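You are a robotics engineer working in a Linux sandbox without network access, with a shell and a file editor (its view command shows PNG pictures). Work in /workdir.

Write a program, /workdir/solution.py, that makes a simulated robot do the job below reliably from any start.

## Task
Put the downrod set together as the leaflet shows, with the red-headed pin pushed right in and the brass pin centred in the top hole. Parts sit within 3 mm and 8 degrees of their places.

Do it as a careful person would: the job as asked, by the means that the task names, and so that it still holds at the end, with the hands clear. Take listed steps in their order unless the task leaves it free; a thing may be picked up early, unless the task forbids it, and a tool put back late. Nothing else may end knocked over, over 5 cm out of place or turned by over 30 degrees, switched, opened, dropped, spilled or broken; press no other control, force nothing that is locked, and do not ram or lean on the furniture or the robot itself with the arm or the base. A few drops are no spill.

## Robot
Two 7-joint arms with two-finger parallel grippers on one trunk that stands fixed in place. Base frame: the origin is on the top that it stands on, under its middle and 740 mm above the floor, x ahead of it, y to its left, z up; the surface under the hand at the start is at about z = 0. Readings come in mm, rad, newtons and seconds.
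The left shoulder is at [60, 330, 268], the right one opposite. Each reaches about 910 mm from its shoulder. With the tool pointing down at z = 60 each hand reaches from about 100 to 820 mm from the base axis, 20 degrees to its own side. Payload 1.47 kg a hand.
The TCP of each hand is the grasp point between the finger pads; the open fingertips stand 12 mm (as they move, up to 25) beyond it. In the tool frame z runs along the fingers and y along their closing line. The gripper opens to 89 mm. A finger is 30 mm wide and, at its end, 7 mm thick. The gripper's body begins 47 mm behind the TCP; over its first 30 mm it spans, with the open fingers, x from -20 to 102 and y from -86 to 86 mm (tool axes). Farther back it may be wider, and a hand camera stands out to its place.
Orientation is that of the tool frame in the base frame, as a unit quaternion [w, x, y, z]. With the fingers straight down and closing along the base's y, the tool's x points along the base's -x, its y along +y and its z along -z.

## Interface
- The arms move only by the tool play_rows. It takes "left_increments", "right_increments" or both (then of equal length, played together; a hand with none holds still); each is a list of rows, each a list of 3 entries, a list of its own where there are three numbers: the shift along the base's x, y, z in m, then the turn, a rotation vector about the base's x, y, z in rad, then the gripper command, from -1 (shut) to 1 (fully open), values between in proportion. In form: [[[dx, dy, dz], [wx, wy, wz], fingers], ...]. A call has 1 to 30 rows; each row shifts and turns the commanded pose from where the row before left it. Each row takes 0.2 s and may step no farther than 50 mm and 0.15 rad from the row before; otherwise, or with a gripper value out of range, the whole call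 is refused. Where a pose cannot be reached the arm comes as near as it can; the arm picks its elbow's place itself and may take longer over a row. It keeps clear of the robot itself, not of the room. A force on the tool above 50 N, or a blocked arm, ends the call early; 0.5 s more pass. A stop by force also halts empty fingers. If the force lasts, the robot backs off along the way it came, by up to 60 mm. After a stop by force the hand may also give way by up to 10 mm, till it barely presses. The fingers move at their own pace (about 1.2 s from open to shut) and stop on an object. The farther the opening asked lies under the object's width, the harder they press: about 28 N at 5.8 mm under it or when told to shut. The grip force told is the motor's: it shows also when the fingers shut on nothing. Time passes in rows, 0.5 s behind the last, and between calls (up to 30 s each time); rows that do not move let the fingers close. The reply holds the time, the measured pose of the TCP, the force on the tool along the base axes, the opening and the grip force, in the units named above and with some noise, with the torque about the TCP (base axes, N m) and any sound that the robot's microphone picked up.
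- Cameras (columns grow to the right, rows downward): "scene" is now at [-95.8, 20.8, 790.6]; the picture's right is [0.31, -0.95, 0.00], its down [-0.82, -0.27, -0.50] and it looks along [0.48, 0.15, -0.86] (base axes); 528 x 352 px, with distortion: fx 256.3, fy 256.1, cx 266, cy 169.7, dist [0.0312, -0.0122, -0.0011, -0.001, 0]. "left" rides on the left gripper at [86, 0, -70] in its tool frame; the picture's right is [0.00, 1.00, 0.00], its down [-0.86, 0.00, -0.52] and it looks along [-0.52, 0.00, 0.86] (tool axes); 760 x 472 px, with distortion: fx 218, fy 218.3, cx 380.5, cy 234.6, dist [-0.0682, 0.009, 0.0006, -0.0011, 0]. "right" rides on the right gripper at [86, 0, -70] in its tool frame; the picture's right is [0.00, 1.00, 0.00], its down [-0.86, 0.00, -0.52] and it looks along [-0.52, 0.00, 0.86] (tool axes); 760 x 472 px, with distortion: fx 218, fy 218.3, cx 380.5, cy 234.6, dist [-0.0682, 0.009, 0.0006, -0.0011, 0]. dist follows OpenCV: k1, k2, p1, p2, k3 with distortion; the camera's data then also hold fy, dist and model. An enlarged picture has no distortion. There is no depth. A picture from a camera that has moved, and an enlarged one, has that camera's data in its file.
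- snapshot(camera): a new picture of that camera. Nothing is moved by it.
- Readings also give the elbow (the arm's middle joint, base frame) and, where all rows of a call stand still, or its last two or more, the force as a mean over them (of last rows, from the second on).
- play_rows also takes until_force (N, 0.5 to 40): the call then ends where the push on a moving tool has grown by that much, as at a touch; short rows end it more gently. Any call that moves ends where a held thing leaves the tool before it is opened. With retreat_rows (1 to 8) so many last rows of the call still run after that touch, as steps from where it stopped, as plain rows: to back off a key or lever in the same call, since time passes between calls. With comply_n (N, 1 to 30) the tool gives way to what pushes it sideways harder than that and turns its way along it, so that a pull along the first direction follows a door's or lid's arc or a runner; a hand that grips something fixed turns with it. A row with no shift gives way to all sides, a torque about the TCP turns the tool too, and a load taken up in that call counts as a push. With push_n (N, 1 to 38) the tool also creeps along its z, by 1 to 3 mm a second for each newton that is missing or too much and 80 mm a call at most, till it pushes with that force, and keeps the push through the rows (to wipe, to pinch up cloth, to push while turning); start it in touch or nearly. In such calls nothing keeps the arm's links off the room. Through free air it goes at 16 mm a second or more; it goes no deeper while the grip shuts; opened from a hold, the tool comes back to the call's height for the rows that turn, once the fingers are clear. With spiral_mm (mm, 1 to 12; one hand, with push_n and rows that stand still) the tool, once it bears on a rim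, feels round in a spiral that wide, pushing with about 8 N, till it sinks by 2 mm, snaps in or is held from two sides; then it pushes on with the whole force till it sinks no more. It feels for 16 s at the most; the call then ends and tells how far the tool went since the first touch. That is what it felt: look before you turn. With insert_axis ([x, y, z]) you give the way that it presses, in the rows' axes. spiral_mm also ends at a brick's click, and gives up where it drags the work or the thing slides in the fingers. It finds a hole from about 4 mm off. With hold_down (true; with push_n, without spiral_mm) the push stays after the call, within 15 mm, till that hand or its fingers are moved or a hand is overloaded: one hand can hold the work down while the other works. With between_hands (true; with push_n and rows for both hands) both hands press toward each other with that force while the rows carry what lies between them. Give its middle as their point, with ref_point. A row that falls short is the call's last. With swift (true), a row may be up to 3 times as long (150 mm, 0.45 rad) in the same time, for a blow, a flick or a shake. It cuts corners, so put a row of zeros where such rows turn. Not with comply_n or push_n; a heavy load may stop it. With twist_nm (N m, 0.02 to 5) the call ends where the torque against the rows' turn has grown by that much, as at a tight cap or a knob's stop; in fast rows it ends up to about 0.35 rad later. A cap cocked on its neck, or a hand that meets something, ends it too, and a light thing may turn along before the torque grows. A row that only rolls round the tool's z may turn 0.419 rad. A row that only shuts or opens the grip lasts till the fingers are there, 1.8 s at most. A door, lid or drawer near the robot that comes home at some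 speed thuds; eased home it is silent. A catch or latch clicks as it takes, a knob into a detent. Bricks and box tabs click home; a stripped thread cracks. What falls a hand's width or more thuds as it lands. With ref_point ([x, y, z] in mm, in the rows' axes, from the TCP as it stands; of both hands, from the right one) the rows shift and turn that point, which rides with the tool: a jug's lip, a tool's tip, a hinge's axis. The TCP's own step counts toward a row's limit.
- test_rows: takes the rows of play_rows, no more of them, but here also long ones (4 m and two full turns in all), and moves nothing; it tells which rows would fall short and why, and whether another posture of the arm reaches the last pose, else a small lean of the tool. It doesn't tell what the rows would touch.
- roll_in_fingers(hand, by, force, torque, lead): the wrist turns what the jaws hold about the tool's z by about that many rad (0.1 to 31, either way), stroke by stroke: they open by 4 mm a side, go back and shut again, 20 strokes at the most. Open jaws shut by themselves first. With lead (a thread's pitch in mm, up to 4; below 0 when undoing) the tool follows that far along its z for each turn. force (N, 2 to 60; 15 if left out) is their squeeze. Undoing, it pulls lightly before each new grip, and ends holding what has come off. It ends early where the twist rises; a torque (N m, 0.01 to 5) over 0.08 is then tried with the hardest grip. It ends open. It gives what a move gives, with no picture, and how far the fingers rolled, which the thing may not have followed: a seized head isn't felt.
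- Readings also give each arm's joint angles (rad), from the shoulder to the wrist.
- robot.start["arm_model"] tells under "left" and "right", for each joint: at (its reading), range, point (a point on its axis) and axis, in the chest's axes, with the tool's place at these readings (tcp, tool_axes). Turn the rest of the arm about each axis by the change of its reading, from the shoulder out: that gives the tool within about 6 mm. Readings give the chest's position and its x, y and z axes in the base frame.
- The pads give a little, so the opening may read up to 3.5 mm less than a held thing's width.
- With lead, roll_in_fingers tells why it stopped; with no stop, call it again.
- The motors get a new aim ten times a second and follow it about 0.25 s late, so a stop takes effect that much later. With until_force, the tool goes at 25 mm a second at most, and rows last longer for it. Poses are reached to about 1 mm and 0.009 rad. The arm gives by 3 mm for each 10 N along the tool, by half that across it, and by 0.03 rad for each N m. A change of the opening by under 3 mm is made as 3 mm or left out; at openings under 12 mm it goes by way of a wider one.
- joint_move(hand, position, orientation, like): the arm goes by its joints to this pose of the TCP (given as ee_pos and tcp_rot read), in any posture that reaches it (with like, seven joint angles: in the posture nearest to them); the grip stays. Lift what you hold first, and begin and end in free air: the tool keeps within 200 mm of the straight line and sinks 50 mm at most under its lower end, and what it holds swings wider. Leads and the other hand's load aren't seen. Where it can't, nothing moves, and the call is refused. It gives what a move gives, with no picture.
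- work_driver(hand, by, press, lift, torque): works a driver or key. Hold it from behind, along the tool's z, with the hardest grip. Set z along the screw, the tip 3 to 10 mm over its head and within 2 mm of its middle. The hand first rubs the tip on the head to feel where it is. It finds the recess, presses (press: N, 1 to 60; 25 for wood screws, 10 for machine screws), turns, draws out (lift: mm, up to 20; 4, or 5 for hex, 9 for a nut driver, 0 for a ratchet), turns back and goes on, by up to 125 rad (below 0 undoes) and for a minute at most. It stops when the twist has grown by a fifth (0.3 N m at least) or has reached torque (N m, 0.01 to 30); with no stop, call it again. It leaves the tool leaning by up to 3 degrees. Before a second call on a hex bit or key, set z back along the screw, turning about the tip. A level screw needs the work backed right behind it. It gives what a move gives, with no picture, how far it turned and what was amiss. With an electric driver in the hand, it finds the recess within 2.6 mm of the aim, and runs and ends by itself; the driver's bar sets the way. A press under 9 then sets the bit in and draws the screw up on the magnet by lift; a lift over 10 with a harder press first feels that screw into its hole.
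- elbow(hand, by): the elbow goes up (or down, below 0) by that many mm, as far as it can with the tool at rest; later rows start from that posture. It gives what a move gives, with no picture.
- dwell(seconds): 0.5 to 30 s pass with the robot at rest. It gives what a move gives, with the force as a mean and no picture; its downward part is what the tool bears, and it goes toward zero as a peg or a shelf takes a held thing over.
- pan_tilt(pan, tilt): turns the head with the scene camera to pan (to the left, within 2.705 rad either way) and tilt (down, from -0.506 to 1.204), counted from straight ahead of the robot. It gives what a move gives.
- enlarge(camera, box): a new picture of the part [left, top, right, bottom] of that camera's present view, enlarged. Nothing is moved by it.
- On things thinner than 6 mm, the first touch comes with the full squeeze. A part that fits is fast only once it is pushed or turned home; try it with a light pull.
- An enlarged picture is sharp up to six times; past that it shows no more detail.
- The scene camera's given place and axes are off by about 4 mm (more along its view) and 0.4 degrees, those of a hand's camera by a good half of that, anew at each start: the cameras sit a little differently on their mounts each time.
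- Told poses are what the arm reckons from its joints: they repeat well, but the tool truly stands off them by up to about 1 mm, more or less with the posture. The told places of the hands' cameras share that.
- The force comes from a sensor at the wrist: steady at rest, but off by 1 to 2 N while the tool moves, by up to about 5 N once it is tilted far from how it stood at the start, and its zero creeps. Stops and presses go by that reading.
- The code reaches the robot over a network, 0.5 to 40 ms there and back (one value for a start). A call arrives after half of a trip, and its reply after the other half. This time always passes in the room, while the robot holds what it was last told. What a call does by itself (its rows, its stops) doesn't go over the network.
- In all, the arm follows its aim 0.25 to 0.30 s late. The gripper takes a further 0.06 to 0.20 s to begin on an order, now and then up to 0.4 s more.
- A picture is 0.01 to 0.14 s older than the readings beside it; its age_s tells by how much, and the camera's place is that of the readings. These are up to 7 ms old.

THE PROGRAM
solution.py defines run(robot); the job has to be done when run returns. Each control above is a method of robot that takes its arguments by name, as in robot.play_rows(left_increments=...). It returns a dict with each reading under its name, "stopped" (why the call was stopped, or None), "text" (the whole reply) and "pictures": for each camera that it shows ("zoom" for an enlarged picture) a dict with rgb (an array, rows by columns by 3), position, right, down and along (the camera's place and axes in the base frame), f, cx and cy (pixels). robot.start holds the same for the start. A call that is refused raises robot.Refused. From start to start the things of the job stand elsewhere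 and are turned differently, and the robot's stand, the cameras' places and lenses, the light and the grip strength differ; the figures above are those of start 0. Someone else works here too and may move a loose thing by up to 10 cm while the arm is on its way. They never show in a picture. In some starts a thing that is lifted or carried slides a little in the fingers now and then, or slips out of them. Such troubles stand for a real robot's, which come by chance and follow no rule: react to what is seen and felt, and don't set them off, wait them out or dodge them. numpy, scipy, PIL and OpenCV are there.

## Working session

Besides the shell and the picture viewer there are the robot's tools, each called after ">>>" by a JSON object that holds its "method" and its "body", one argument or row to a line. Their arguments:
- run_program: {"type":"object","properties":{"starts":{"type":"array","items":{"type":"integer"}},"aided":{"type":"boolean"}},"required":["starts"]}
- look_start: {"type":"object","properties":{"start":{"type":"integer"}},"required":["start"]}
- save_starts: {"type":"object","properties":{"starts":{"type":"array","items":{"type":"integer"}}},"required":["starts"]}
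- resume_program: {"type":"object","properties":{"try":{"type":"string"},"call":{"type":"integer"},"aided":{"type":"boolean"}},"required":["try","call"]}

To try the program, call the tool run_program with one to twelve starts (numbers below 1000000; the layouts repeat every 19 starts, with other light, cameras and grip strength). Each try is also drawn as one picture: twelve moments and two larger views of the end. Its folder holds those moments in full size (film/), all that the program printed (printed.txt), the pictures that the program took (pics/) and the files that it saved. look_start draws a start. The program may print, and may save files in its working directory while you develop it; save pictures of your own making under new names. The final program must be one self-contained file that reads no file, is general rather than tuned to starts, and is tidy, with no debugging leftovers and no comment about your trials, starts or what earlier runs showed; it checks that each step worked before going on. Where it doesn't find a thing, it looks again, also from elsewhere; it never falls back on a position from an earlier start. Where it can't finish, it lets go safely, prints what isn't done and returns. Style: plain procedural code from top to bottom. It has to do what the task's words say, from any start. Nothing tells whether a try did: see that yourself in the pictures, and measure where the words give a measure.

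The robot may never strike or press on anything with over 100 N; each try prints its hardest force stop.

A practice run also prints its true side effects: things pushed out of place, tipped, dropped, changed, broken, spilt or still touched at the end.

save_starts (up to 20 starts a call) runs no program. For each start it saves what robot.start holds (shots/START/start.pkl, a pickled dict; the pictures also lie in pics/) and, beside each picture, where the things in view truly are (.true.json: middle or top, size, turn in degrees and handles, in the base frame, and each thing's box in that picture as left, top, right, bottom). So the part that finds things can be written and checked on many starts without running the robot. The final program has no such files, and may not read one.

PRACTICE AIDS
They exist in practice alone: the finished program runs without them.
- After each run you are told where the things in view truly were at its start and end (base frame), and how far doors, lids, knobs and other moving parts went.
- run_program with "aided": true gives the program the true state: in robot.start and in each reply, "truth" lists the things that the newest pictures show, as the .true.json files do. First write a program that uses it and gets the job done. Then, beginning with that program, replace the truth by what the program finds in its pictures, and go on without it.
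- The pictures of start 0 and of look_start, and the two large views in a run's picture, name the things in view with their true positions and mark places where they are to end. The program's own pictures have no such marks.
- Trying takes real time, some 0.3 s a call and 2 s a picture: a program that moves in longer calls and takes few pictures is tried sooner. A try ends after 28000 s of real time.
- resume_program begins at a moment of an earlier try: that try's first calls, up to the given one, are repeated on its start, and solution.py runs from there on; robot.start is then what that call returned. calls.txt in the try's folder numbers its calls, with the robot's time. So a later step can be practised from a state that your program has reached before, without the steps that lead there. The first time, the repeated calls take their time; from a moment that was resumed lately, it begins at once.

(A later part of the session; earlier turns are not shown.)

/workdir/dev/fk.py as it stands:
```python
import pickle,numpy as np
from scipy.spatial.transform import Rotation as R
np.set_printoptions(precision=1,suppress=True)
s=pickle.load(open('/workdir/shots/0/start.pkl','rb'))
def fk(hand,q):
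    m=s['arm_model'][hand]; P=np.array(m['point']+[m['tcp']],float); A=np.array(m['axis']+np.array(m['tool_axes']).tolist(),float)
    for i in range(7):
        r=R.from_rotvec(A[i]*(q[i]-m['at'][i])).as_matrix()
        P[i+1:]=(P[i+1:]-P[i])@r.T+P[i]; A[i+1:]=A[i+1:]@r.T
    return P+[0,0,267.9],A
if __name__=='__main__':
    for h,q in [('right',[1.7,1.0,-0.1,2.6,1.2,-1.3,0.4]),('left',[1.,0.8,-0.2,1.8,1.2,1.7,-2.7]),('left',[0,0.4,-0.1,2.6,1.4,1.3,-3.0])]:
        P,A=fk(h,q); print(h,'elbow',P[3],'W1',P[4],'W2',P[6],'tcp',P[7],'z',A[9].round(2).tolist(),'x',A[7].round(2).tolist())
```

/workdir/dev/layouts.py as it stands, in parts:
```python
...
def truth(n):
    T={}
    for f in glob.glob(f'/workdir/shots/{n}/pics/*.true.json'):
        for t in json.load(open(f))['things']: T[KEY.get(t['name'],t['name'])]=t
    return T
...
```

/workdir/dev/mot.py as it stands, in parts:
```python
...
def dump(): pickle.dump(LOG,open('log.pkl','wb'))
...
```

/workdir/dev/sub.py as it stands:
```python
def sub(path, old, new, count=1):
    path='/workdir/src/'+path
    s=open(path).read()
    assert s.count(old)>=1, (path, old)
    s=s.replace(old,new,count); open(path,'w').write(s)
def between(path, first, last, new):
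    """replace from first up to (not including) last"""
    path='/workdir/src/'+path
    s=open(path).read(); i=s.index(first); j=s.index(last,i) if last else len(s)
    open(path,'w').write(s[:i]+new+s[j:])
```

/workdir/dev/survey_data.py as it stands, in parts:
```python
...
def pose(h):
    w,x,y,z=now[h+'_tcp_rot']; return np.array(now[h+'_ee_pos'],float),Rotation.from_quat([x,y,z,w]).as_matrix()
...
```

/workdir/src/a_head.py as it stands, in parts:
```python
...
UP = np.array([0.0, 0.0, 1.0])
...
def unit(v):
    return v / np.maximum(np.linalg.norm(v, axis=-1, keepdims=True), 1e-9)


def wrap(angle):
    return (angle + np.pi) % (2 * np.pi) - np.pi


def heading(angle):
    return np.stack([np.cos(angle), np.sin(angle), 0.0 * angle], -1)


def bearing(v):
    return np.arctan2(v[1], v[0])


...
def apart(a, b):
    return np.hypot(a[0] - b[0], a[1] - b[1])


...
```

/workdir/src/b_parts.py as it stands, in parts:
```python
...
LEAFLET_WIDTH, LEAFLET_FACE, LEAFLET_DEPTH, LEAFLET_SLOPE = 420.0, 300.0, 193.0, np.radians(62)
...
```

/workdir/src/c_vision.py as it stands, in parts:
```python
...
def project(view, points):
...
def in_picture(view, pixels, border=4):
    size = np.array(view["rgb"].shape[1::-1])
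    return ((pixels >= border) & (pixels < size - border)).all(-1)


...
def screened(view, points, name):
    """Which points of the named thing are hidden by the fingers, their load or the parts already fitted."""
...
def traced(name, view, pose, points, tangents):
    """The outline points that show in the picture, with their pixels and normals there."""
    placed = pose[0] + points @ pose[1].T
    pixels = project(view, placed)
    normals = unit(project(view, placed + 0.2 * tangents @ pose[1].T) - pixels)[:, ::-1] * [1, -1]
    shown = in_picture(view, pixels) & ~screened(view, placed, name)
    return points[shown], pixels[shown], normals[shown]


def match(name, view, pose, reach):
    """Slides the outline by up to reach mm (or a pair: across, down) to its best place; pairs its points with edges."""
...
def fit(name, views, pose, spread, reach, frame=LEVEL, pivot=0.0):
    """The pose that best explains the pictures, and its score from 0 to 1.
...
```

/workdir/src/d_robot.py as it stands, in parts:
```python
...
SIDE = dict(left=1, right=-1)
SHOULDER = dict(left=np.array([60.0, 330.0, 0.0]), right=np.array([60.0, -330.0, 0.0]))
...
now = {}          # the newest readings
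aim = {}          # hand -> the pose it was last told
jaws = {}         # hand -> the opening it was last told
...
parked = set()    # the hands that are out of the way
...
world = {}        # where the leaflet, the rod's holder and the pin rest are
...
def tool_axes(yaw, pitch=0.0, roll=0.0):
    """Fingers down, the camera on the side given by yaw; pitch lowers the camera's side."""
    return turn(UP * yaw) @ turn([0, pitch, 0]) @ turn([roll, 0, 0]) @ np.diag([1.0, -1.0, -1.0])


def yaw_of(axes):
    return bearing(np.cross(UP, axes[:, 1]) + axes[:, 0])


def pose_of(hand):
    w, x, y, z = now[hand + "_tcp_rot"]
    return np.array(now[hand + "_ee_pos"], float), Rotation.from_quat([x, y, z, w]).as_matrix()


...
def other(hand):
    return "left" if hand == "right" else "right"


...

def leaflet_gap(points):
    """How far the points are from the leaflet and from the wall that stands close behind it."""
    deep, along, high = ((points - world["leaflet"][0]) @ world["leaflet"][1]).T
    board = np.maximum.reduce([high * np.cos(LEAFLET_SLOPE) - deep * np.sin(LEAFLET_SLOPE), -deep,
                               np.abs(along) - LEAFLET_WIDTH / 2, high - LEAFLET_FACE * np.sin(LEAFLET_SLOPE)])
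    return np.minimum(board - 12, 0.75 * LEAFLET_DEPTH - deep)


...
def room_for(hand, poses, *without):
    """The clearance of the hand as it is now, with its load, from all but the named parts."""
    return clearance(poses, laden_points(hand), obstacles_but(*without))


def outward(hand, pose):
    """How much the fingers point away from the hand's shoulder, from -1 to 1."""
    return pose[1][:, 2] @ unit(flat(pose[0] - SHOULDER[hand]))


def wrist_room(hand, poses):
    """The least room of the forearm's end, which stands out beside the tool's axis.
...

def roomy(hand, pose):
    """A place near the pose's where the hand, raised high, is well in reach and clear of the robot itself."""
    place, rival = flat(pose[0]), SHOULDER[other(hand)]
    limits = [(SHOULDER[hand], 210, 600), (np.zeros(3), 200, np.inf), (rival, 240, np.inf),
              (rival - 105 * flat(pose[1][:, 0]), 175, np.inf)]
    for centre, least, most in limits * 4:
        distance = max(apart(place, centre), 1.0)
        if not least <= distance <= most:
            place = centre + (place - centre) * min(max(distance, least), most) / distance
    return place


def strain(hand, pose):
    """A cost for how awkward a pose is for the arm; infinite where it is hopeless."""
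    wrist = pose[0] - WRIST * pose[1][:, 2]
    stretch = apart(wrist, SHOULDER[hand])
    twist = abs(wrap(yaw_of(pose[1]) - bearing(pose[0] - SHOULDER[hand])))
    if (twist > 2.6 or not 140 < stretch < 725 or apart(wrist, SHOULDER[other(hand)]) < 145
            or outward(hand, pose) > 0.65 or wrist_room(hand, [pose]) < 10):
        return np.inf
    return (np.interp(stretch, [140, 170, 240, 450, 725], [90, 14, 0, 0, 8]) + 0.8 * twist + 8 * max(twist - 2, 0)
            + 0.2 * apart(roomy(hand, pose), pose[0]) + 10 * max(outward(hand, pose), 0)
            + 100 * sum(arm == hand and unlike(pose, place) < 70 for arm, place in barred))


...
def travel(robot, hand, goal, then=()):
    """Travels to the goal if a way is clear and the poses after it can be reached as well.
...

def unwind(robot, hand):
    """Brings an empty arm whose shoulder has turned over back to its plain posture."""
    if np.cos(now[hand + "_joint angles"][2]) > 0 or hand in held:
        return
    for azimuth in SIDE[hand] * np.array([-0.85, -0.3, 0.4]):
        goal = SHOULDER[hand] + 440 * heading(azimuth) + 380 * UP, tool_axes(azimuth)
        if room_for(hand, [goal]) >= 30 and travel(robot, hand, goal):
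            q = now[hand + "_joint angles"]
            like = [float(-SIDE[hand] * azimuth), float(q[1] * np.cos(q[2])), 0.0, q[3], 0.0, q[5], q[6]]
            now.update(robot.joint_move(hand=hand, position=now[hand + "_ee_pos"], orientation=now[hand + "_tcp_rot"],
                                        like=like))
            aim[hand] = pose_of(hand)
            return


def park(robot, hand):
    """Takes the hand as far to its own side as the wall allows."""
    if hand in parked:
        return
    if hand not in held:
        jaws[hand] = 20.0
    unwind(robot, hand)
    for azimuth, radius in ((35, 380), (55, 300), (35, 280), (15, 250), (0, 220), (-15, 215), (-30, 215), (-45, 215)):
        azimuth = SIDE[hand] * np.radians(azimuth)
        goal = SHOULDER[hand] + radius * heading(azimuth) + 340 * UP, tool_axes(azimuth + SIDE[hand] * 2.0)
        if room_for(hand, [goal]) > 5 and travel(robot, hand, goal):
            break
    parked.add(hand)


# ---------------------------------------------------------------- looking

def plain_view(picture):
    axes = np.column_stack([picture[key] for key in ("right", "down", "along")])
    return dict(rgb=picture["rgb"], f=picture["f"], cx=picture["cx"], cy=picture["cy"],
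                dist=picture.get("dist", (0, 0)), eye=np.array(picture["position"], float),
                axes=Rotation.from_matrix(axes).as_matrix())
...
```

View /workdir/pics/m1.png

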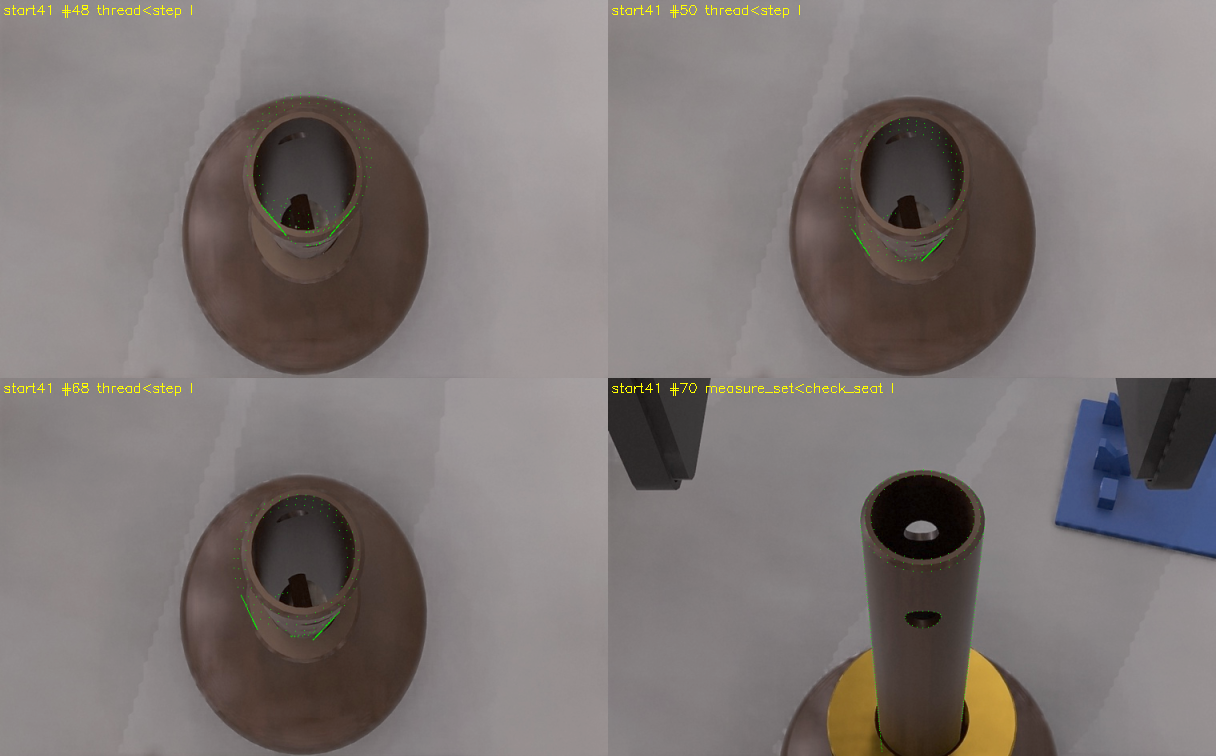

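```bash
cd /workdir && cat > /tmp/a.py <<'E'
import sys; sys.path.insert(0,'dev')
from fk import *
from scipy.spatial.transform import Rotation as R
yaw=np.radians(-46+90); c=np.array([491,63,133.])
n=np.array([np.cos(yaw),np.sin(yaw),0]); t=np.array([-np.sin(yaw),np.cos(yaw),0])
for q in ([0,0.6,1.1,2.2,0.1,0.5,-2.9],[0.1,0.5,0.9,2.2,0.3,0.5,-3.0],[0,0.8,1.0,2.2,-0.1,0.4,-2.8],[0,0.8,1.1,2.3,-0.2,0.3,-2.7],[-0.2,0.9,1.1,2.3,-0.7,0.4,-2.3],[-0.3,0.8,1.4,2.3,-0.4,0.5,-2.5],[-0.5,0.7,1.8,2.1,-0.2,0.9,-2.4],[-1.,0.2,2.1,2.1,0.5,0.9,-2.9],[-1.7,0.1,2.6,1.7,-0.1,1.5,0.1]):
    P,A=fk('left',q)
    print(q,'tcp',P[7]); print('    ',[ (k,P[k].round().tolist(),int((P[k]-c)@n),int((P[k]-c)@t)) for k in (2,3,4,5)])
print(s['arm_model']['left']['range'])
E
python3 /tmp/a.py; grep -h "refit_rod<thread" runs/02[69]_*/log.txt | awk '{print $7}' | sort -n | awk '{a[NR]=$1} END{for(i=1;i<=NR;i++) printf "%s ",a[i]; print ""}'
```

```text
[0, 0.6, 1.1, 2.2, 0.1, 0.5, -2.9] tcp [ 241.3 -161.9   99.8]
     [(2, [225.0, 330.0, 510.0], -5, 376), (3, [245.0, 283.0, 496.0], -23, 329), (4, [287.0, -4.0, 299.0], -193, 93), (5, [287.0, -4.0, 299.0], -193, 93)]
[0.1, 0.5, 0.9, 2.2, 0.3, 0.5, -3.0] tcp [ 287.8 -135.8   79.1]
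     [(2, [200.0, 316.0, 525.0], -33, 384), (3, [224.0, 272.0, 509.0], -46, 335), (4, [308.0, 10.0, 291.0], -168, 89), (5, [308.0, 10.0, 291.0], -168, 89)]
[0, 0.8, 1.0, 2.2, -0.1, 0.4, -2.8] tcp [ 262.1 -146.    33.8]
     [(2, [270.0, 330.0, 472.0], 26, 345), (3, [290.0, 286.0, 452.0], 10, 299), (4, [312.0, 14.0, 230.0], -162, 89), (5, [312.0, 14.0, 230.0], -162, 89)]
[0, 0.8, 1.1, 2.3, -0.2, 0.3, -2.7] tcp [ 198.8 -161.8   53.6]
     [(2, [270.0, 330.0, 472.0], 26, 345), (3, [287.0, 283.0, 455.0], 6, 300), (4, [262.0, 10.0, 236.0], -202, 120), (5, [262.0, 10.0, 236.0], -202, 120)]
[-0.2, 0.9, 1.1, 2.3, -0.7, 0.4, -2.3] tcp [ 262.7 -110.1   25.6]
     [(2, [285.0, 376.0, 450.0], 68, 368), (3, [309.0, 333.0, 431.0], 56, 320), (4, [317.0, 55.0, 216.0], -130, 115), (5, [317.0, 55.0, 216.0], -130, 115)]
[-0.3, 0.8, 1.4, 2.3, -0.4, 0.5, -2.5] tcp [ 225.2 -148.1  134. ]
     [(2, [261.0, 392.0, 472.0], 63, 396), (3, [282.0, 345.0, 466.0], 45, 347), (4, [289.0, 30.0, 310.0], -167, 116), (5, [289.0, 30.0, 310.0], -167, 116)]
[-0.5, 0.7, 1.8, 2.1, -0.2, 0.9, -2.4] tcp [ 214.  -146.8  289. ]
     [(2, [226.0, 421.0, 492.0], 57, 441), (3, [242.0, 371.0, 500.0], 35, 394), (4, [287.0, 24.0, 468.0], -173, 113), (5, [287.0, 24.0, 468.0], -173, 113)]
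[-1.0, 0.2, 2.1, 2.1, 0.5, 0.9, -2.9] tcp [ 227.2 -152.9  300.1]
     [(2, [91.0, 379.0, 555.0], -67, 504), (3, [116.0, 333.0, 560.0], -82, 454), (4, [258.0, 19.0, 490.0], -198, 130), (5, [258.0, 19.0, 490.0], -198, 130)]
[-1.7, 0.1, 2.6, 1.7, -0.1, 1.5, 0.1] tcp [365.7  -9.  382.1]
     [(2, [56.0, 359.0, 559.0], -107, 514), (3, [89.0, 318.0, 564.0], -112, 462), (4, [306.0, 49.0, 626.0], -143, 118), (5, [306.0, 49.0, 626.0], -143, 118)]
[[-3.05433, 3.05433], [-2.02458, 2.05949], [-3.05433, 3.05433], [-0.05236, 3.15905], [-3.05433, 3.05433], [-1.65806, 3.10669], [-3.05433, 3.05433]]
0.37 0.38 0.38 0.39 0.39 0.42 0.46 0.48 0.49 0.53 0.59 0.60 0.61 0.64 0.64 0.64 0.64 0.64 0.65 0.65 0.65 0.66 0.66 0.66 0.66 0.66 0.67 0.67 0.68 0.68 0.69 0.69 0.69 0.70 0.70 0.70 0.70 0.70 0.70 0.71 0.71 0.72 0.72 0.72 0.72 0.73 0.73 0.73 0.73 0.73 0.73 0.74 0.74 0.74 0.74 0.74 0.75 0.75 0.75 0.75 0.75 0.75 0.76 0.76 0.76 0.76 0.77 0.77 0.77 0.78 0.78 0.78 0.78 0.78 0.79 0.79 0.79 0.79 0.79 0.79 0.80 0.80 0.81 0.81 0.81 0.81 0.81 0.82 0.82 0.82 0.82 0.82 0.82 0.83 0.83 0.83 0.83 0.84 0.84 0.84 0.86 
```

```bash
cd /workdir && ls runs/029_start44/ runs/029_start44/film; grep -n "41[0-9]\.[0-9]\|42[0-3]\.[0-9]" runs/029_start44/calls.txt | cut -c1-200 | head -30
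```

```text
runs/029_start44/:
calls.txt
film
film.png
log.pkl
log.txt
pics
printed.txt
solution.py

runs/029_start44/film:
00_0s.png
01_41s.png
02_77s.png
03_103s.png
04_155s.png
05_219s.png
06_309s.png
07_430s.png
08_598s.png
09_701s.png
10_824s.png
11_922s.png
293:293 410.2 s play_rows
294:294 410.2 s enlarge
295:295 412.0 s play_rows
296:296 413.4 s play_rows
297:297 413.9 s test_rows
298:298 415.2 s play_rows
299:299 415.3 s test_rows
300:300 417.0 s play_rows
301:301 417.1 s test_rows
302:302 419.4 s play_rows
303:303 419.4 s test_rows
304:304 421.4 s play_rows
305:305 422.9 s elbow
306:306 422.9 s enlarge
```

```bash
cd /workdir && cat dev/layouts.py | head -40; ls shots | head -30; ls shots/0 shots/0/pics; python3 - <<'E'
import pickle,numpy as np
s=pickle.load(open('/workdir/shots/0/start.pkl','rb'))
for h in ('left','right'):
    print(np.round(s['arm_model'][h]['point']), np.round(s['arm_model'][h]['axis'],2), s[h+'_elbow'])
E
```

```text
import json,glob,numpy as np,cv2,pickle,sys
sys.path.insert(0,'/workdir/dev')
from rect import tile
KEY={'motor coupling':'coupling','short downrod':'rod','red-headed pin':'red','coupling cover':'cover','trim ring':'ring','ceiling cup':'cup','hanger ball':'ball','brass pin':'brass','downrod leaflet':'leaflet'}
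def truth(n):
    T={}
    for f in glob.glob(f'/workdir/shots/{n}/pics/*.true.json'):
        for t in json.load(open(f))['things']: T[KEY.get(t['name'],t['name'])]=t
    return T
if __name__=='__main__':
    ims=[]
    for n in range(19):
        T=truth(n); im=np.full((260,380,3),255,np.uint8); s=0.3
        P=lambda p:(int(190-p[1]*s),int(235-p[0]*s))
        for y in(330,-330): cv2.circle(im,P((60,y)),int(60*s),(150,150,150),-1)
        for k,t in T.items():
            if k in('leaflet','red','brass'):
                a=np.radians(t['yaw']); u=np.array([np.cos(a),np.sin(a)]); v=np.array([-u[1],u[0]]); c=np.array(t['centre'][:2])
                pts=[P(c+i*u*t['size'][0]/2+j*v*t['size'][1]/2) for i,j in((1,1),(1,-1),(-1,-1),(-1,1))]
                cv2.polylines(im,[np.array(pts)],True,dict(leaflet=(0,0,0),red=(0,0,255),brass=(0,160,200))[k],1 if k=='leaflet' else 2)
            else:
                cv2.circle(im,P(t['centre']),int(t['size'][0]/2*s),dict(rod=(255,0,0),coupling=(0,150,0)).get(k,(60,60,60)),2 if k in('rod','coupling') else 1); cv2.putText(im,k[:4],P(t['centre']),0,0.33,(0,0,0),1)
        cv2.putText(im,str(n),(3,14),0,0.5,(255,0,0),1); cv2.rectangle(im,(0,0),(379,259),(0,0,0),1); ims.append(im)
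        print(n,{k:[int(x) for x in t['centre'][:2]] for k,t in T.items()})
    cv2.imwrite('/workdir/pics/layouts.png',tile(ims,4))
0
1
10
11
12
13
14
15
16
17
18
2
3
4
5
6
7
8
9
shots/0:
pics
start.pkl

shots/0/pics:
000_left.json
000_left.png
000_left.true.json
000_right.json
000_right.png
000_right.true.json
000_scene.json
000_scene.png
000_scene.true.json
[[ 60. 330.   0.]
 [ 60. 330.   0.]
 [ -9. 294. 282.]
 [ 38. 311. 296.]
 [360. 434. 230.]
 [360. 434. 230.]
 [431. 462. 133.]] [[ 0.    0.   -1.  ]
 [-0.47  0.89  0.  ]
 [ 0.24  0.12 -0.96]
 [-0.35  0.94  0.03]
 [-0.85 -0.33  0.4 ]
 [-0.36  0.93  0.  ]
 [ 0.    0.    1.  ]] [37.9, 311.1, 564.0]
[[  60. -330.    0.]
 [  60. -330.    0.]
 [  87. -301.  290.]
 [ 120. -260.  283.]
 [ 338.   12.  322.]
 [ 338.   12.  322.]
 [ 385.   72.  225.]] [[ 0.    0.    1.  ]
 [-0.73  0.69  0.  ]
 [ 0.09  0.1   0.99]
 [-0.78  0.62  0.01]
 [ 0.62  0.78 -0.11]
 [-0.78  0.62 -0.  ]
 [ 0.   -0.   -1.  ]] [120.0, -260.1, 551.0]
```

```bash
cd /workdir && cat > dev/t_elbow.py <<'E'
import sys,re,glob; sys.path.insert(0,'/workdir/dev')
from fk import *
from layouts import truth
rows=[]
for d in sorted(glob.glob('/workdir/runs/02[4-9]_start*')+glob.glob('/workdir/runs/03*_start*')):
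    n=int(d.split('start')[1]); T=truth(n%19)
    if 'leaflet' not in T: continue
    yaw=np.radians(T['leaflet']['yaw']+90); c=np.array(T['leaflet']['centre']); nn=np.array([np.cos(yaw),np.sin(yaw),0])
    try: lines=open(d+'/log.txt').read().split('\n')
    except: continue
    for l in lines:
        m=re.match(r'\s*([\d.]+) ([lr]) (\S+) \d+ \[(.*?)\] yaw (-?\d+) lean (\d+).* q \[(.*?)\]',l)
        if not m: continue
        h=dict(l='left',r='right')[m[2]]; q=np.array(m[7].split(),float); p=np.array(m[4].split(),float)
        P,A=fk(h,q); S=P[0]; W=P[4]; u=(W-S)/np.linalg.norm(W-S); e=P[2]-S; e=e-u*(e@u); up=np.array([0,0,1.])-u*u[2]; up/=np.linalg.norm(up)
        sw=np.arctan2(np.cross(up,e)@u,up@e)
        tw=(np.radians(float(m[5]))-np.arctan2(*(p-S)[1::-1])+np.pi)%(2*np.pi)-np.pi
        rows.append((d[-11:],m[1],h,m[3],sw,tw,float(m[6]),max((P[k]-c)@nn for k in (2,3))+70,np.linalg.norm((W-S)[:2]),np.linalg.norm(e),(S-c)@nn+70,'blocked' in l))
import pickle; pickle.dump(rows,open('/tmp/elb.pkl','wb'))
sw,tw,lean,deep,st,rad,sd=[np.array([r[k] for r in rows]) for k in range(4,11)]
print(len(rows))
for a,b in ((0,1),(1,1.6),(1.6,2),(2,2.3),(2.3,3.2)):
    for c,d in ((0,5),(5,25),(25,100)):
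        k=(abs(tw)>=a)&(abs(tw)<b)&(lean>=c)&(lean<d)
        if k.sum(): print(a,b,c,d,k.sum(),np.percentile(abs(sw[k]),[50,90,99,100]).round(2).tolist())
best={}
for r in rows:
    if r[7]>best.get(r[0],[0]*7+[-999])[7]: best[r[0]]=r
for r in sorted(best.values(),key=lambda r:-r[7])[:16]: print([round(x,2) if isinstance(x,float) else x for x in map(lambda x: float(x) if isinstance(x,np.floating) else x,r)])
E
python3 dev/t_elbow.py
```

```text
8635
0 1 0 5 4404 [0.07, 0.22, 0.74, 1.53]
0 1 5 25 402 [0.08, 0.24, 1.48, 1.59]
0 1 25 100 576 [0.08, 0.2, 0.57, 1.61]
1 1.6 0 5 1365 [0.1, 0.42, 0.86, 1.7]
1 1.6 5 25 93 [0.08, 0.21, 1.28, 1.74]
1 1.6 25 100 457 [0.13, 0.5, 1.35, 1.55]
1.6 2 0 5 462 [0.08, 0.38, 0.89, 1.01]
1.6 2 5 25 20 [0.06, 0.12, 0.14, 0.14]
1.6 2 25 100 98 [0.15, 0.32, 0.88, 1.15]
2 2.3 0 5 554 [0.08, 0.28, 0.72, 1.0]
2 2.3 5 25 11 [0.0, 0.0, 0.1, 0.11]
2 2.3 25 100 13 [0.08, 0.15, 0.2, 0.2]
2.3 3.2 0 5 120 [0.08, 0.47, 0.55, 0.55]
2.3 3.2 5 25 21 [0.07, 0.17, 0.36, 0.4]
2.3 3.2 25 100 39 [0.17, 0.78, 0.87, 0.92]
['029_start44', '415.2', 'left', 'measure_set<pin_offset', -0.78, -2.48, 35.0, 138.95, 376.4, 277.38, -54.56, True]
['025_start25', '154.9', 'left', 'calibrate<calibrate', -0.28, 1.5, 0.0, -9.8, 403.49, 271.07, -54.56, False]
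['029_start49', '167.9', 'left', 'measure_set<check_rod', -0.45, -0.61, 0.0, -14.69, 484.6, 227.73, -65.24, False]
['025_start30', '152.2', 'left', 'approach<pick', 0.22, 0.68, 0.0, -16.87, 179.97, 292.5, -65.24, False]
['029_start39', '242.8', 'left', 'fit_pin<step', -1.61, -0.09, 34.0, -157.94, 390.05, 271.05, -441.53, False]
['029_start42', '368.2', 'left', 'thread<step', -1.74, -1.52, 12.0, -181.72, 216.81, 290.47, -409.94, False]
['027_start35', '1047.7', 'left', 'put_down<fetch', -0.82, -1.29, 80.0, -187.43, 508.7, 217.0, -472.21, False]
['027_start27', '397.9', 'left', 'unwind<pick', -1.36, -0.0, 0.0, -234.17, 384.05, 227.73, -462.84, False]
['026_start32', '180.0', 'left', 'feel<fit_pin', -0.11, -0.79, 35.0, -245.76, 476.03, 247.24, -422.72, False]
['025_start37', '140.3', 'right', 'calibrate<calibrate', 0.42, -1.49, 0.0, -248.97, 473.16, 247.19, -410.04, False]
['028_start36', '189.4', 'right', 'approach<close_in', 0.22, -0.1, 0.0, -254.27, 496.52, 237.77, -406.88, False]
['028_start26', '629.4', 'right', 'feel<put_down', 0.46, 1.5, 67.0, -257.29, 254.77, 292.49, -441.88, False]
['025_start24', '220.4', 'right', 'fit_pin<step', 0.92, 2.48, 35.0, -258.18, 404.96, 271.03, -502.52, False]
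['025_start32', '211.4', 'left', 'move<fit_pin', 0.06, -0.77, 35.0, -260.42, 497.32, 237.82, -422.72, False]
['029_start50', '318.3', 'right', 'grip<let_go', -0.06, 0.8, 35.0, -264.89, 475.88, 247.19, -431.69, False]
['027_start26', '406.9', 'right', 'approach<close_in', 0.65, 0.63, 0.0, -269.96, 398.9, 263.86, -441.88, False]
```

```bash
cd /workdir && cat > dev/t_refit.py <<'E'
import sys,glob,pickle,cv2,numpy as np
sys.path.insert(0,'/workdir')
import importlib.util
from multiprocessing import Pool
src=''.join(open(f).read() for f in sorted(glob.glob('/workdir/src/[a-f]_*.py')))
S={}; exec(src,S); globals().update({k:v for k,v in S.items() if not k.startswith('__')})
cv2.setNumThreads(1)
def make(lim):
    def traced(name, view, pose, points, tangents):
        placed = pose[0] + points @ pose[1].T
        along = tangents @ pose[1].T
        pixels = project(view, placed)
        normals = unit(project(view, placed + 0.2 * along) - pixels)[:, ::-1] * [1, -1]
        end_on = np.abs((unit(placed - view["eye"]) * along).sum(1)) > lim
        shown = in_picture(view, pixels) & ~end_on & ~screened(view, placed, name)
        return points[shown], pixels[shown], normals[shown]
    return traced
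def job(d):
    L=pickle.load(open(d+'/log.pkl','rb')); out=[]
    for e in L:
        if not e['tag'].startswith('thread') or 'fits' not in e or e['fits'][0][0]!='rod': continue
        v=dict(e['view'],rgb=cv2.imdecode(e['jpg'],1)); v={k:x for k,x in v.items() if isinstance(k,str)}
        name,p0,p,s=e['fits'][0]
        held=[n for n in v['screens']][-1]
        r=[]
        for lim in (2,0.95):
            S['traced']=make(lim)
            q,sc=fit('rod',[v],p0,[4,4,0.5,0.008,0.008,0],10,pivot=145)
            r+=[sc,*((q[0]+145*q[1][:,2]-p0[0]-145*p0[1][:,2])[:2])]
        out.append((d[-11:],e['i'],held,*np.round(r,2)))
    return out
if __name__=='__main__':
    R=sum(Pool(8).map(job,sorted(glob.glob('/workdir/runs/02[569]_*'))),[])
    for n in ('cover','ring','cup','ball'):
        a=np.array([r[3:] for r in R if r[2]==n],float); print(n,len(a),'old',np.percentile(a[:,0],[0,10,50]),'new',np.percentile(a[:,3],[0,10,50]),'shift old',np.percentile(np.hypot(a[:,1],a[:,2]),[50,90,100]).round(2),'new',np.percentile(np.hypot(a[:,4],a[:,5]),[50,90,100]).round(2))
    for r in R:
        if min(r[3],r[6])<0.55 or max(np.hypot(r[4],r[5]),np.hypot(r[7],r[8]))>1.5: print(r[:3],[float(x) for x in r[3:]])
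E
nproc; time python3 dev/t_refit.py
```

```text
2
cover 36 old [0.65  0.71  0.775] new [0.67  0.71  0.775] shift old [0.48 0.79 1.29] new [0.48 0.79 1.29]
ring 41 old [0.37 0.41 0.64] new [0.52 0.55 0.63] shift old [0.53 2.59 2.84] new [0.32 0.53 2.27]
cup 35 old [0.72  0.744 0.79 ] new [0.68  0.704 0.79 ] shift old [0.34 0.66 0.96] new [0.34 0.69 1.01]
ball 35 old [0.56  0.604 0.68 ] new [0.58  0.604 0.68 ] shift old [0.47 0.81 1.28] new [0.47 0.82 1.28]
('025_start19', 64, 'ring') [0.41, -0.09, 1.84, 0.62, 0.36, -0.07]
('025_start20', 63, 'ring') [0.47, -0.16, 2.63, 0.68, 0.12, 0.07]
('025_start22', 53, 'ring') [0.49, -0.58, 0.88, 0.65, 0.31, -0.02]
('025_start25', 64, 'ring') [0.64, -0.88, 1.42, 0.58, 0.21, -0.02]
('025_start37', 46, 'ring') [0.52, -1.01, -0.3, 0.72, 0.02, -0.32]
('026_start22', 53, 'ring') [0.47, -0.48, 1.93, 0.62, 0.52, -0.07]
('026_start31', 71, 'ring') [0.53, -0.33, 1.95, 0.68, 0.2, 0.01]
('026_start34', 62, 'ring') [0.56, -1.54, -1.45, 0.67, -1.64, -1.57]
('026_start38', 50, 'ring') [0.48, -0.65, 2.41, 0.63, -0.03, 0.14]
('029_start41', 48, 'ring') [0.39, -0.01, 2.59, 0.55, 0.08, -0.15]
('029_start41', 50, 'ring') [0.38, -1.52, -2.18, 0.53, -0.03, -0.33]
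('029_start41', 57, 'ring') [0.37, -1.67, -2.3, 0.52, 0.0, -0.23]
('029_start41', 59, 'ring') [0.37, -0.32, 2.63, 0.52, -0.13, -0.21]
('029_start41', 61, 'ring') [0.44, -0.09, 1.2, 0.55, -0.08, 0.03]
('029_start41', 68, 'ring') [0.41, -1.33, -1.42, 0.53, -0.17, 0.09]
('029_start49', 51, 'ring') [0.49, 0.28, -2.18, 0.62, 0.02, -0.12]
real	0m20.117s
user	0m36.982s
sys	0m1.661s
```

```bash
cd /workdir && cat > dev/t_scores.py <<'E'
import sys; sys.path.insert(0,'/workdir/dev')
from t_refit import *
def job2(d):
    L=pickle.load(open(d+'/log.pkl','rb')); out=[]
    for e in L:
        if 'fits' not in e: continue
        v=dict(e['view'],rgb=cv2.imdecode(e['jpg'],1)); v={k:x for k,x in v.items() if isinstance(k,str)}
        best={}
        for name,p0,p,s in e['fits']:
            if s>best.get(name,(0,0))[1]: best[name]=(p,s)
        for name,(p,s) in best.items():
            r=[]
            for lim in (2,0.95):
                S['traced']=make(lim); r.append(match(name,v,p,0)['score'])
            out.append((name,e['tag'].split('<')[0],*r))
    return out
if __name__=='__main__':
    R=sum(Pool(2).map(job2,sorted(glob.glob('/workdir/runs/029_*'))),[])
    for k in sorted({r[:2] for r in R}):
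        a=np.array([r[2:] for r in R if r[:2]==k]); d=a[:,1]-a[:,0]
        if abs(d).max()>0.02: print(k,len(a),np.percentile(a[:,0],[0,50]).round(2),np.percentile(a[:,1],[0,50]).round(2),d.min().round(2),d.max().round(2))
E
time python3 dev/t_scores.py; ls dev
```

```text
('brass', 'sighting') 34 [0.66 0.71] [0.67 0.74] 0.01 0.03
('cover', 'sighting') 38 [0.55 0.61] [0.52 0.61] -0.03 0.01
('cup', 'sighting') 40 [0.71 0.77] [0.73 0.78] -0.0 0.02
('red', 'pin_offset') 12 [0.6  0.74] [0.63 0.76] 0.01 0.03
('red', 'sighting') 44 [0.43 0.57] [0.44 0.58] 0.0 0.03
('rest', 'sighting') 4 [0.46 0.48] [0.5  0.53] 0.02 0.06
('rod', 'refit_hole') 119 [0.56 0.66] [0.55 0.66] -0.07 0.07
('rod', 'sighting') 30 [0.68 0.75] [0.69 0.75] -0.0 0.05
('rod', 'thread') 53 [0.37 0.72] [0.27 0.72] -0.2 0.06
base.py
build.sh
debug.py
exp_drop.py
exp_tumble.py
feeds.py
fk.py
layouts.py
meas.py
meas2.py
meas3.py
mont.py
mot.py
rect.py
shapes0.py
show.py
sub.py
survey_data.py
t2.py
t3.py
t4.py
t_att.py
t_detect.py
t_elbow.py
t_fallen.py
t_near.py
t_place.py
t_refit.py
t_rest.py
t_restfit.py
t_restopt.py
t_rod.py
t_rod11.py
t_rod2.py
t_scores.py
vis.py
real	0m25.558s
user	0m44.496s
sys	0m3.591s
```

```bash
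cd /workdir && cp -r src src_bak_029 && PYTHONPATH=dev python3 - <<'E'
from sub import *
sub('c_vision.py','''    """The outline points that show in the picture, with their pixels and normals there."""
    placed = pose[0] + points @ pose[1].T
    pixels = project(view, placed)
    normals = unit(project(view, placed + 0.2 * tangents @ pose[1].T) - pixels)[:, ::-1] * [1, -1]
    shown = in_picture(view, pixels) & ~screened(view, placed, name)
''','''    """The outline points that show in the picture, with their pixels and normals there."""
    placed, along = pose[0] + points @ pose[1].T, tangents @ pose[1].T
    pixels = project(view, placed)
    normals = unit(project(view, placed + 0.2 * along) - pixels)[:, ::-1] * [1, -1]
    end_on = np.abs((unit(placed - view["eye"]) * along).sum(1)) > 0.95
    shown = in_picture(view, pixels) & ~end_on & ~screened(view, placed, name)
''')
sub('d_robot.py','''def leaflet_gap(points):
    """How far the points are from the leaflet and from the wall that stands close behind it."""
''','''def wall_gap(points):
    """How far the points are from the wall that stands close behind the leaflet."""
    return LEAFLET_DEPTH - (points - world["leaflet"][0]) @ world["leaflet"][1][:, 0]


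def leaflet_gap(points):
    """How far the points are from the leaflet and from the wall, less a margin for each."""
''')
sub('d_robot.py','np.minimum(board - 12, 0.75 * LEAFLET_DEPTH - deep)','np.minimum(board - 12, wall_gap(points) - 48)')
sub('d_robot.py','''def roomy(hand, pose):''','''def elbow_room(hand, wrist, lean, twist):
    """The elbow's room from the wall. It may swing out sideways the more, the more the tool leans and twists."""
    swivel = min(0.4 + lean + 0.8 * max(twist - 1.6, 0), np.pi / 2)
    out = 275 * np.sin(swivel) * heading(bearing(wrist - SHOULDER[hand]) + np.pi / 2)
    return wall_gap((wrist + SHOULDER[hand]) / 2 + np.array([out, -out])).min() - 75


def roomy(hand, pose):''')
sub('d_robot.py','''    if (twist > 2.6 or not 140 < stretch < 725 or apart(wrist, SHOULDER[other(hand)]) < 145
            or outward(hand, pose) > 0.65 or wrist_room(hand, [pose]) < 10):''','''    lean = np.arccos(np.clip(-pose[1][2, 2], -1, 1))
    if (twist > 2.6 or not 140 < stretch < 725 or apart(wrist, SHOULDER[other(hand)]) < 145
            or outward(hand, pose) > 0.65 or wrist_room(hand, [pose]) < 10
            or elbow_room(hand, wrist, lean, twist) < 10):''')
sub('d_robot.py','''    twist = abs(wrap(yaw_of(pose[1]) - bearing(pose[0] - SHOULDER[hand])))
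''','''    twist = abs(twist_of(hand, pose))
''')
sub('d_robot.py','''def outward(hand, pose):''','''def twist_of(hand, pose):
    """How far the camera's side is turned from the side that faces away from the shoulder."""
    return wrap(yaw_of(pose[1]) - bearing(pose[0] - SHOULDER[hand]))


def outward(hand, pose):''')
between('d_robot.py','def unwind(robot, hand):','# ---------------------------------------------------------------- looking','''def unwind(robot, hand):
    """Brings an empty arm whose shoulder or wrist has turned over back to its plain posture."""
    q = now[hand + "_joint angles"]
    if min(np.cos(q[2]), np.cos(q[4])) > 0 or hand in held:
        return
    twist = float(np.clip(twist_of(hand, aim[hand]), -2, 2))
    for inward, radius in ((0.85, 440), (0.85, 360), (0.3, 360), (-0.4, 360)):
        azimuth = -SIDE[hand] * inward
        goal = SHOULDER[hand] + radius * heading(azimuth) + 380 * UP, tool_axes(azimuth + twist)
        if wall_gap(goal[0]) > 250 and room_for(hand, [goal]) >= 30 and travel(robot, hand, goal):
            q = now[hand + "_joint angles"]
            like = [inward, float(q[1] * np.cos(q[2])), 0.0, q[3], 0.0, abs(q[5]), SIDE[hand] * twist]
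            now.update(robot.joint_move(hand=hand, position=now[hand + "_ee_pos"], orientation=now[hand + "_tcp_rot"],
                                        like=like))
            aim[hand] = pose_of(hand)
            return


def park(robot, hand):
    """Takes the hand as far to its own side as the wall allows, or at least high up."""
    if hand in parked:
        return
    if hand not in held:
        jaws[hand] = 20.0
    unwind(robot, hand)
    goals = []
    for azimuth, radius in ((35, 380), (55, 300), (35, 280), (15, 250), (0, 220), (-15, 215), (-30, 215), (-45, 215)):
        azimuth = SIDE[hand] * np.radians(azimuth)
        goals.append((SHOULDER[hand] + radius * heading(azimuth) + 340 * UP, tool_axes(azimuth + SIDE[hand] * 2.0)))
    for goal in goals + [(roomy(hand, aim[hand]) + 340 * UP, aim[hand][1])]:
        if room_for(hand, [goal]) > 5 and travel(robot, hand, goal):
            break
    parked.add(hand)


''')
E
dev/build.sh; cat dev/t_place.py | head -40
```

```text
2136 solution.py
import sys,time; sys.path[:0]=['/workdir','/workdir/dev']
import numpy as np, solution as S
from layouts import truth
for n in range(19):
    T=truth(n)
    S.parts.clear(); S.world.clear()
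    for h in S.SIDE: S.cameras[h]=dict(known=False)
    for k,t in T.items():
        c=np.array(t['centre'],float); a=np.radians(t['yaw'])
        if k=='leaflet':
            a+=np.pi/2; S.world['leaflet']=(S.flat(c)-70*S.heading(a),S.turn(S.UP*a))
        elif k in S.PINS: ax=S.axes_along(S.heading(a)); S.parts[k]=(c-ax[:,2]*S.SHAPES[k]['height']/2,ax)
        elif k in S.SHAPES: S.parts[k]=(S.flat(c),S.LEVEL)
    if 'rod' in S.parts:
        S.world['holder']=S.parts['rod'][0]; ax=S.world['leaflet'][1]
        S.world['rest']=(S.world['holder']+ax@[-80,-380,0],ax)
    near=S.parts.pop('coupling')[0]; t0=time.time()
    R=sorted((0.6*c+S.awkwardness(s,a),c,S.awkwardness(s,a),tuple(s[:2]),round(np.degrees(a))) for s,c in S.free_spots('coupling',near) for a in np.arange(12)*np.pi/12)
    print(n,f'{(time.time()-t0)/2:.1f}s',[(round(r[1]),round(r[2]),[int(x) for x in r[3]],r[4]) for r in R[:3]])
```

```bash
cd /workdir && python3 dev/t_place.py; cat dev/exp_tumble.py; grep -n "SETBACK\|STEP" runs/028_start36/log.txt; grep -n -m3 -B14 -A3 "attitude ball measure" runs/028_start36/log.txt | cut -c1-180 | tail -40
```

```text
0 3.5s [(-119, 11, [230, -150], 105), (-119, 13, [230, -150], 120), (-119, 15, [230, -150], 90)]
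1 3.3s [(-121, 12, [240, -170], 105), (-121, 12, [240, -170], 120), (-121, 15, [240, -170], 90)]
2 3.1s [(-123, 12, [260, -190], 120), (-123, 12, [260, -190], 135), (-123, 13, [260, -190], 90)]
3 3.3s [(-124, 11, [220, -70], 105), (-124, 13, [220, -70], 75), (-121, 11, [230, -150], 105)]
4 3.5s [(-87, 17, [260, 110], 165), (-102, 26, [220, 130], 0), (-93, 22, [180, 100], 165)]
5 3.6s [(-81, 13, [400, 70], 150), (-78, 11, [250, 130], 75), (-79, 13, [310, 70], 150)]
6 3.4s [(-104, 13, [390, -130], 45), (-104, 14, [390, -130], 30), (-109, 17, [230, -120], 135)]
7 3.4s [(-127, 13, [190, 80], 90), (-121, 11, [210, 40], 105), (-132, 18, [190, 120], 90)]
8 3.1s [(-121, 10, [300, -90], 120), (-120, 10, [260, -120], 105), (-121, 11, [300, -90], 105)]
9 3.1s [(-83, 18, [410, -110], 60), (-83, 19, [410, -110], 105), (-100, 29, [140, -110], 15)]
10 3.3s [(-133, 10, [240, 110], 75), (-133, 10, [280, 120], 60), (-133, 12, [240, 110], 90)]
11 3.3s [(-64, 14, [360, -20], 30), (-64, 17, [360, -20], 60), (-61, 15, [290, -110], 60)]
12 3.3s [(-90, 14, [390, -10], 90), (-90, 16, [390, -10], 15), (-90, 16, [390, -10], 105)]
13 3.4s [(-116, 13, [380, -60], 75), (-116, 13, [380, -60], 45), (-116, 13, [380, -60], 60)]
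14 3.4s [(-129, 10, [320, -80], 120), (-128, 10, [310, -120], 120), (-130, 11, [360, -70], 120)]
15 3.5s [(-119, 10, [310, -150], 120), (-119, 11, [310, -150], 105), (-119, 12, [310, -150], 90)]
16 3.5s [(-129, 11, [360, 130], 60), (-129, 12, [360, 130], 45), (-129, 13, [360, 130], 15)]
17 3.3s [(-105, 12, [370, -30], 135), (-105, 12, [370, -30], 75), (-105, 12, [370, -30], 60)]
18 3.4s [(-112, 12, [380, 20], 45), (-112, 12, [390, 110], 45), (-112, 12, [380, 20], 120)]

def _run(robot):
    rng=np.random.default_rng(int(robot.start['left_ee_pos'][0]*10+robot.start['right_ee_pos'][1]*10)%100000)
    begin(robot)
    def persist(label,f):
        for k in range(3):
            try:
                if k: recover(robot,keep=k%3!=2)
                f(); return True
            except (Setback,robot.Refused) as e:
                _say('!! SETBACK',e); print(label,'setback:',str(e)[:90])
        print(label,'GAVE UP'); return False
    persist('start',lambda:step(robot,'coupling'))
    for name in EXP:
        _say('== DROP',name)
        t0=now['time_s']
        try:
            hand=fetch(robot,name)
            for spot,_ in free_spots(name,aim[hand][0]):
                if go(robot,hand,(spot+UP*(rng.uniform(90,120)+60*(name=='rod')),tool_axes(bearing(spot-SHOULDER[hand])+rng.choice([-1.5,1.5]),rng.choice([-1,1])*rng.uniform(0.7,1.2)))): break
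            held.pop(hand); grip(robot,hand,88); lost[name]=spot
            move(robot,hand,shifted(aim[hand],UP*60))
        except Setback as e:
            print(name,'(before drop)',e)
        n=len(_TXT); t0=now['time_s']
        def again():
            recover(robot,True); put_down(robot,fetch(robot,name))
        ok=persist(name,again)
        att=[l[l.index('axis'):] for l in _TXT[n:] if f'attitude {name} measure' in l][:1]
        if not ok: print(name,att,'FAILED'); break
        print(name,att,'takes',sum('take '+name in l for l in _TXT[n:]),'ok' if ok else 'FAILED',f"{now['time_s']-t0:.0f}s")
    finish(robot)
EXP=['ball','ball','ball','ball','ball','rod']
7:  27.3 == STEP coupling
37:  87.0 !! SETBACK the coupling was not where it was expected
38:  87.0 !! SETBACK the coupling was not where it was expected
44:  89.1 == STEP coupling
204: 350.2 !! SETBACK the ceiling cup slipped out of the fingers
322: 566.0 !! SETBACK the brass pin slipped out of the fingers
444: 763.9 !! SETBACK the trim ring slipped out of the fingers
88- 196.9 r grip<take 2 [422.8 113.1  41.4] yaw 45 lean 0 F [0.0, -0.4, 0.1] w 44.5 q [ 0.7  0.6  0.2  1.8 -0.2  0.8  0.2]  
89- 198.5 r move<back_off 3 [422.6 113.3  86.4] yaw 45 lean 0 F [0.3, -0.2, -0.6] w 44.5 q [ 0.7  0.5  0.2  1.8 -0.2  0.9  0.2]  
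90- 202.3 r run 14 [390.4 120.7 106.1] yaw -32 lean 55 F [-0.8, -0.4, -1.2] w 44.5 q [ 1.5  0.7 -0.3  1.7 -0.8  1.2  2.3]  
91- 204.5 r grip<run 2 [390.5 120.6 106.1] yaw -32 lean 55 F [-0.8, -0.5, -0.8] w 88.0 q [ 1.5  0.7 -0.3  1.7 -0.8  1.2  2.3]  
92- 205.8 r move<run 2 [390.3 119.9 166.1] yaw -32 lean 55 F [-0.5, -0.4, -0.8] w 88.0 q [ 1.5  0.6 -0.3  1.7 -0.8  1.3  2.2]  
93- 207.6 r recover<again 4 [390.5 120.1 280.7] yaw -32 lean 55 F [-1.0, -0.8, -0.8] w 88.0 q [ 1.5  0.4 -0.3  1.6 -0.8  1.5  2. ]  
94- 207.6   scan # 27 {} (array([287.6 , -25.57]), 0)
95- 211.0 r search<recover 9 [389.6 120.1 260.5] yaw 0 lean 0 F [0.3, -0.2, -0.2] w 88.0 q [ 1.1  0.3 -0.2  1.6  0.1  1.3  0.9]  
96- 211.0   attitude ball find_fallen<scan # [28] 0.68 mid [403.35 113.6   24.9 ] axis [-0.81  0.57  0.13]
97- 211.0   attitude ball find_fallen<scan # [28] 0.50 mid [259.52 -89.86  26.14] axis [ 0.55  0.42 -0.72]
98- 211.0   scan # 28 {'ring': [345.0, 209.0], 'red': [172.0, -20.0], 'brass': [333.0, 135.0], 'ball': [403.0, 114.0]} (array([291.7 , -24.91]), 0)
99- 219.0 r approach<close_in 20 [355.9  74.4 204.2] yaw 145 lean 26 F [-0.3, -0.3, -0.6] w 68.0 q [ 1.   0.2  0.1  1.9 -0.5  1.2 -1.2]  
100- 219.0   attitude ball find_fallen<scan # [29] 0.77 mid [398.19 114.99  23.54] axis [-0.75  0.58  0.33]
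101- 219.0   scan # 29 {'brass': [332.0, 135.0], 'ball': [398.0, 115.0]} (array([289.63, -25.86]), 0)
102: 219.0   attitude ball measure<close_in # [30] 0.46 mid [398.32 114.98  23.74] axis [-0.76  0.6   0.26]
103- 224.4 r approach<close_in 4 [388.5 123.4 104.9] yaw 142 lean 17 F [0.1, -0.3, -0.2] w 68.0 q [ 1.   0.5  0.   1.8 -0.4  1.  -1.2]  
104- 224.4   take ball {'cost': 5.7, 'room': 30.0, 'direct': 0.0}
105- 228.1 r move<take 1 [389.9 123.2 102.2] yaw 141 lean 17 F [0.1, 0.0, -0.5] w 68.0 q [ 1.   0.5  0.   1.8 -0.4  1.  -1.2]  
--
172- 291.9 r move<back_off 3 [390.5 119.5  86.4] yaw 60 lean 0 F [0.2, -0.2, -0.9] w 45.6 q [ 0.9  0.5 -0.   1.9  0.   0.8 -0.1]  
173- 291.9   no way right [390.   120.   100.96] yaw -32 strain 6 room -17.3 from room 30.0
174- 296.6 r run 18 [389.6  60.4  91.2] yaw 136 lean 66 F [-1.3, -1.6, -1.4] w 45.6 q [ 1.3  0.7 -0.   1.7 -0.9  1.5 -0.6]  
175- 298.5 r grip<run 2 [390.3  60.5  91.3] yaw 136 lean 66 F [-1.3, -1.2, -0.9] w 87.2 q [ 1.3  0.7 -0.   1.7 -0.9  1.5 -0.7]  
176- 299.9 r move<run 2 [390.1  60.5 151.2] yaw 136 lean 66 F [-1.2, -1.0, -1.3] w 87.2 q [ 1.3  0.6 -0.   1.7 -0.9  1.6 -0.7]  
177- 301.9 r recover<again 5 [390.3  60.3 280.1] yaw 136 lean 66 F [-1.3, -1.2, -1.2] w 87.2 q [ 1.3  0.4 -0.   1.6 -1.   1.8 -0.9]  
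178- 301.9   scan # 42 {} (array([289.63, -25.86]), 0)
179- 307.8 r search<recover 21 [390.   60.1 259.5] yaw 0 lean 0 F [0.0, -0.6, -0.5] w 87.2 q [ 1.1  0.1 -0.2  1.8  0.   1.2  0.8]  
180- 307.8   attitude ball find_fallen<scan # [43] 0.81 mid [445.7 -61.6  15.5] axis [-0.  0. -1.]
181- 307.8   scan # 43 {'ring': [344.0, 209.0], 'red': [171.0, -17.0], 'brass': [333.0, 135.0], 'ball': [446.0, -62.0]} (array([291.63, -25.38]), 0)
182- 316.9 r approach<close_in 25 [445.6  -1.6 184. ] yaw 180 lean 0 F [0.1, -0.7, -0.2] w 67.2 q [ 0.8  0.2 -0.1  2.   0.   1.  -2.4]  
183- 316.9   attitude ball find_fallen<scan # [44] 0.76 mid [444.27 -61.75  15.85] axis [ 0.   -0.01 -1.  ]
184- 316.9   attitude ball find_fallen<scan # [44] 0.46 mid [342.89 187.28  22.04] axis [0.68 0.7  0.23]
185- 316.9   scan # 44 {'brass': [332.0, 135.0], 'ball': [444.0, -62.0]} (array([291.63, -25.38]), 0)
186: 316.9   attitude ball measure<close_in # [45] 0.68 mid [443.69 -61.05  18.03] axis [-0. -0. -1.]
187- 323.1 r approach<close_in 4 [437.9 -61.1  86.7] yaw 180 lean 17 F [0.4, -0.2, -0.6] w 67.2 q [ 0.9  0.1 -0.2  2.5 -0.4  0.4 -2.1]  
188: 323.1   attitude ball measure<close_in # [45, 46] 0.66 mid [445.07 -62.1   14.07] axis [-0.01 -0.   -1.  ]
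189- 327.6 r approach<close_in 3 [444.6 -61.9  84.8] yaw 180 lean 0 F [0.3, -0.6, -0.5] w 67.2 q [ 0.7  0.2 -0.1  2.2  0.   0.7 -2.6]  
190- 327.6   attitude ball measure<close_in # [45, 46, 47] 0.66 mid [444.89 -62.    14.17] axis [-0.01 -0.   -1.  ]
191- 336.3 r approach<close_in 20 [ 210.4 -105.3  206.5] yaw 45 lean 0 F [0.3, -0.3, -0.3] w 24.3 q [ 0.7 -0.7  0.2  2.7  0.2  1.2  0.1]  
```

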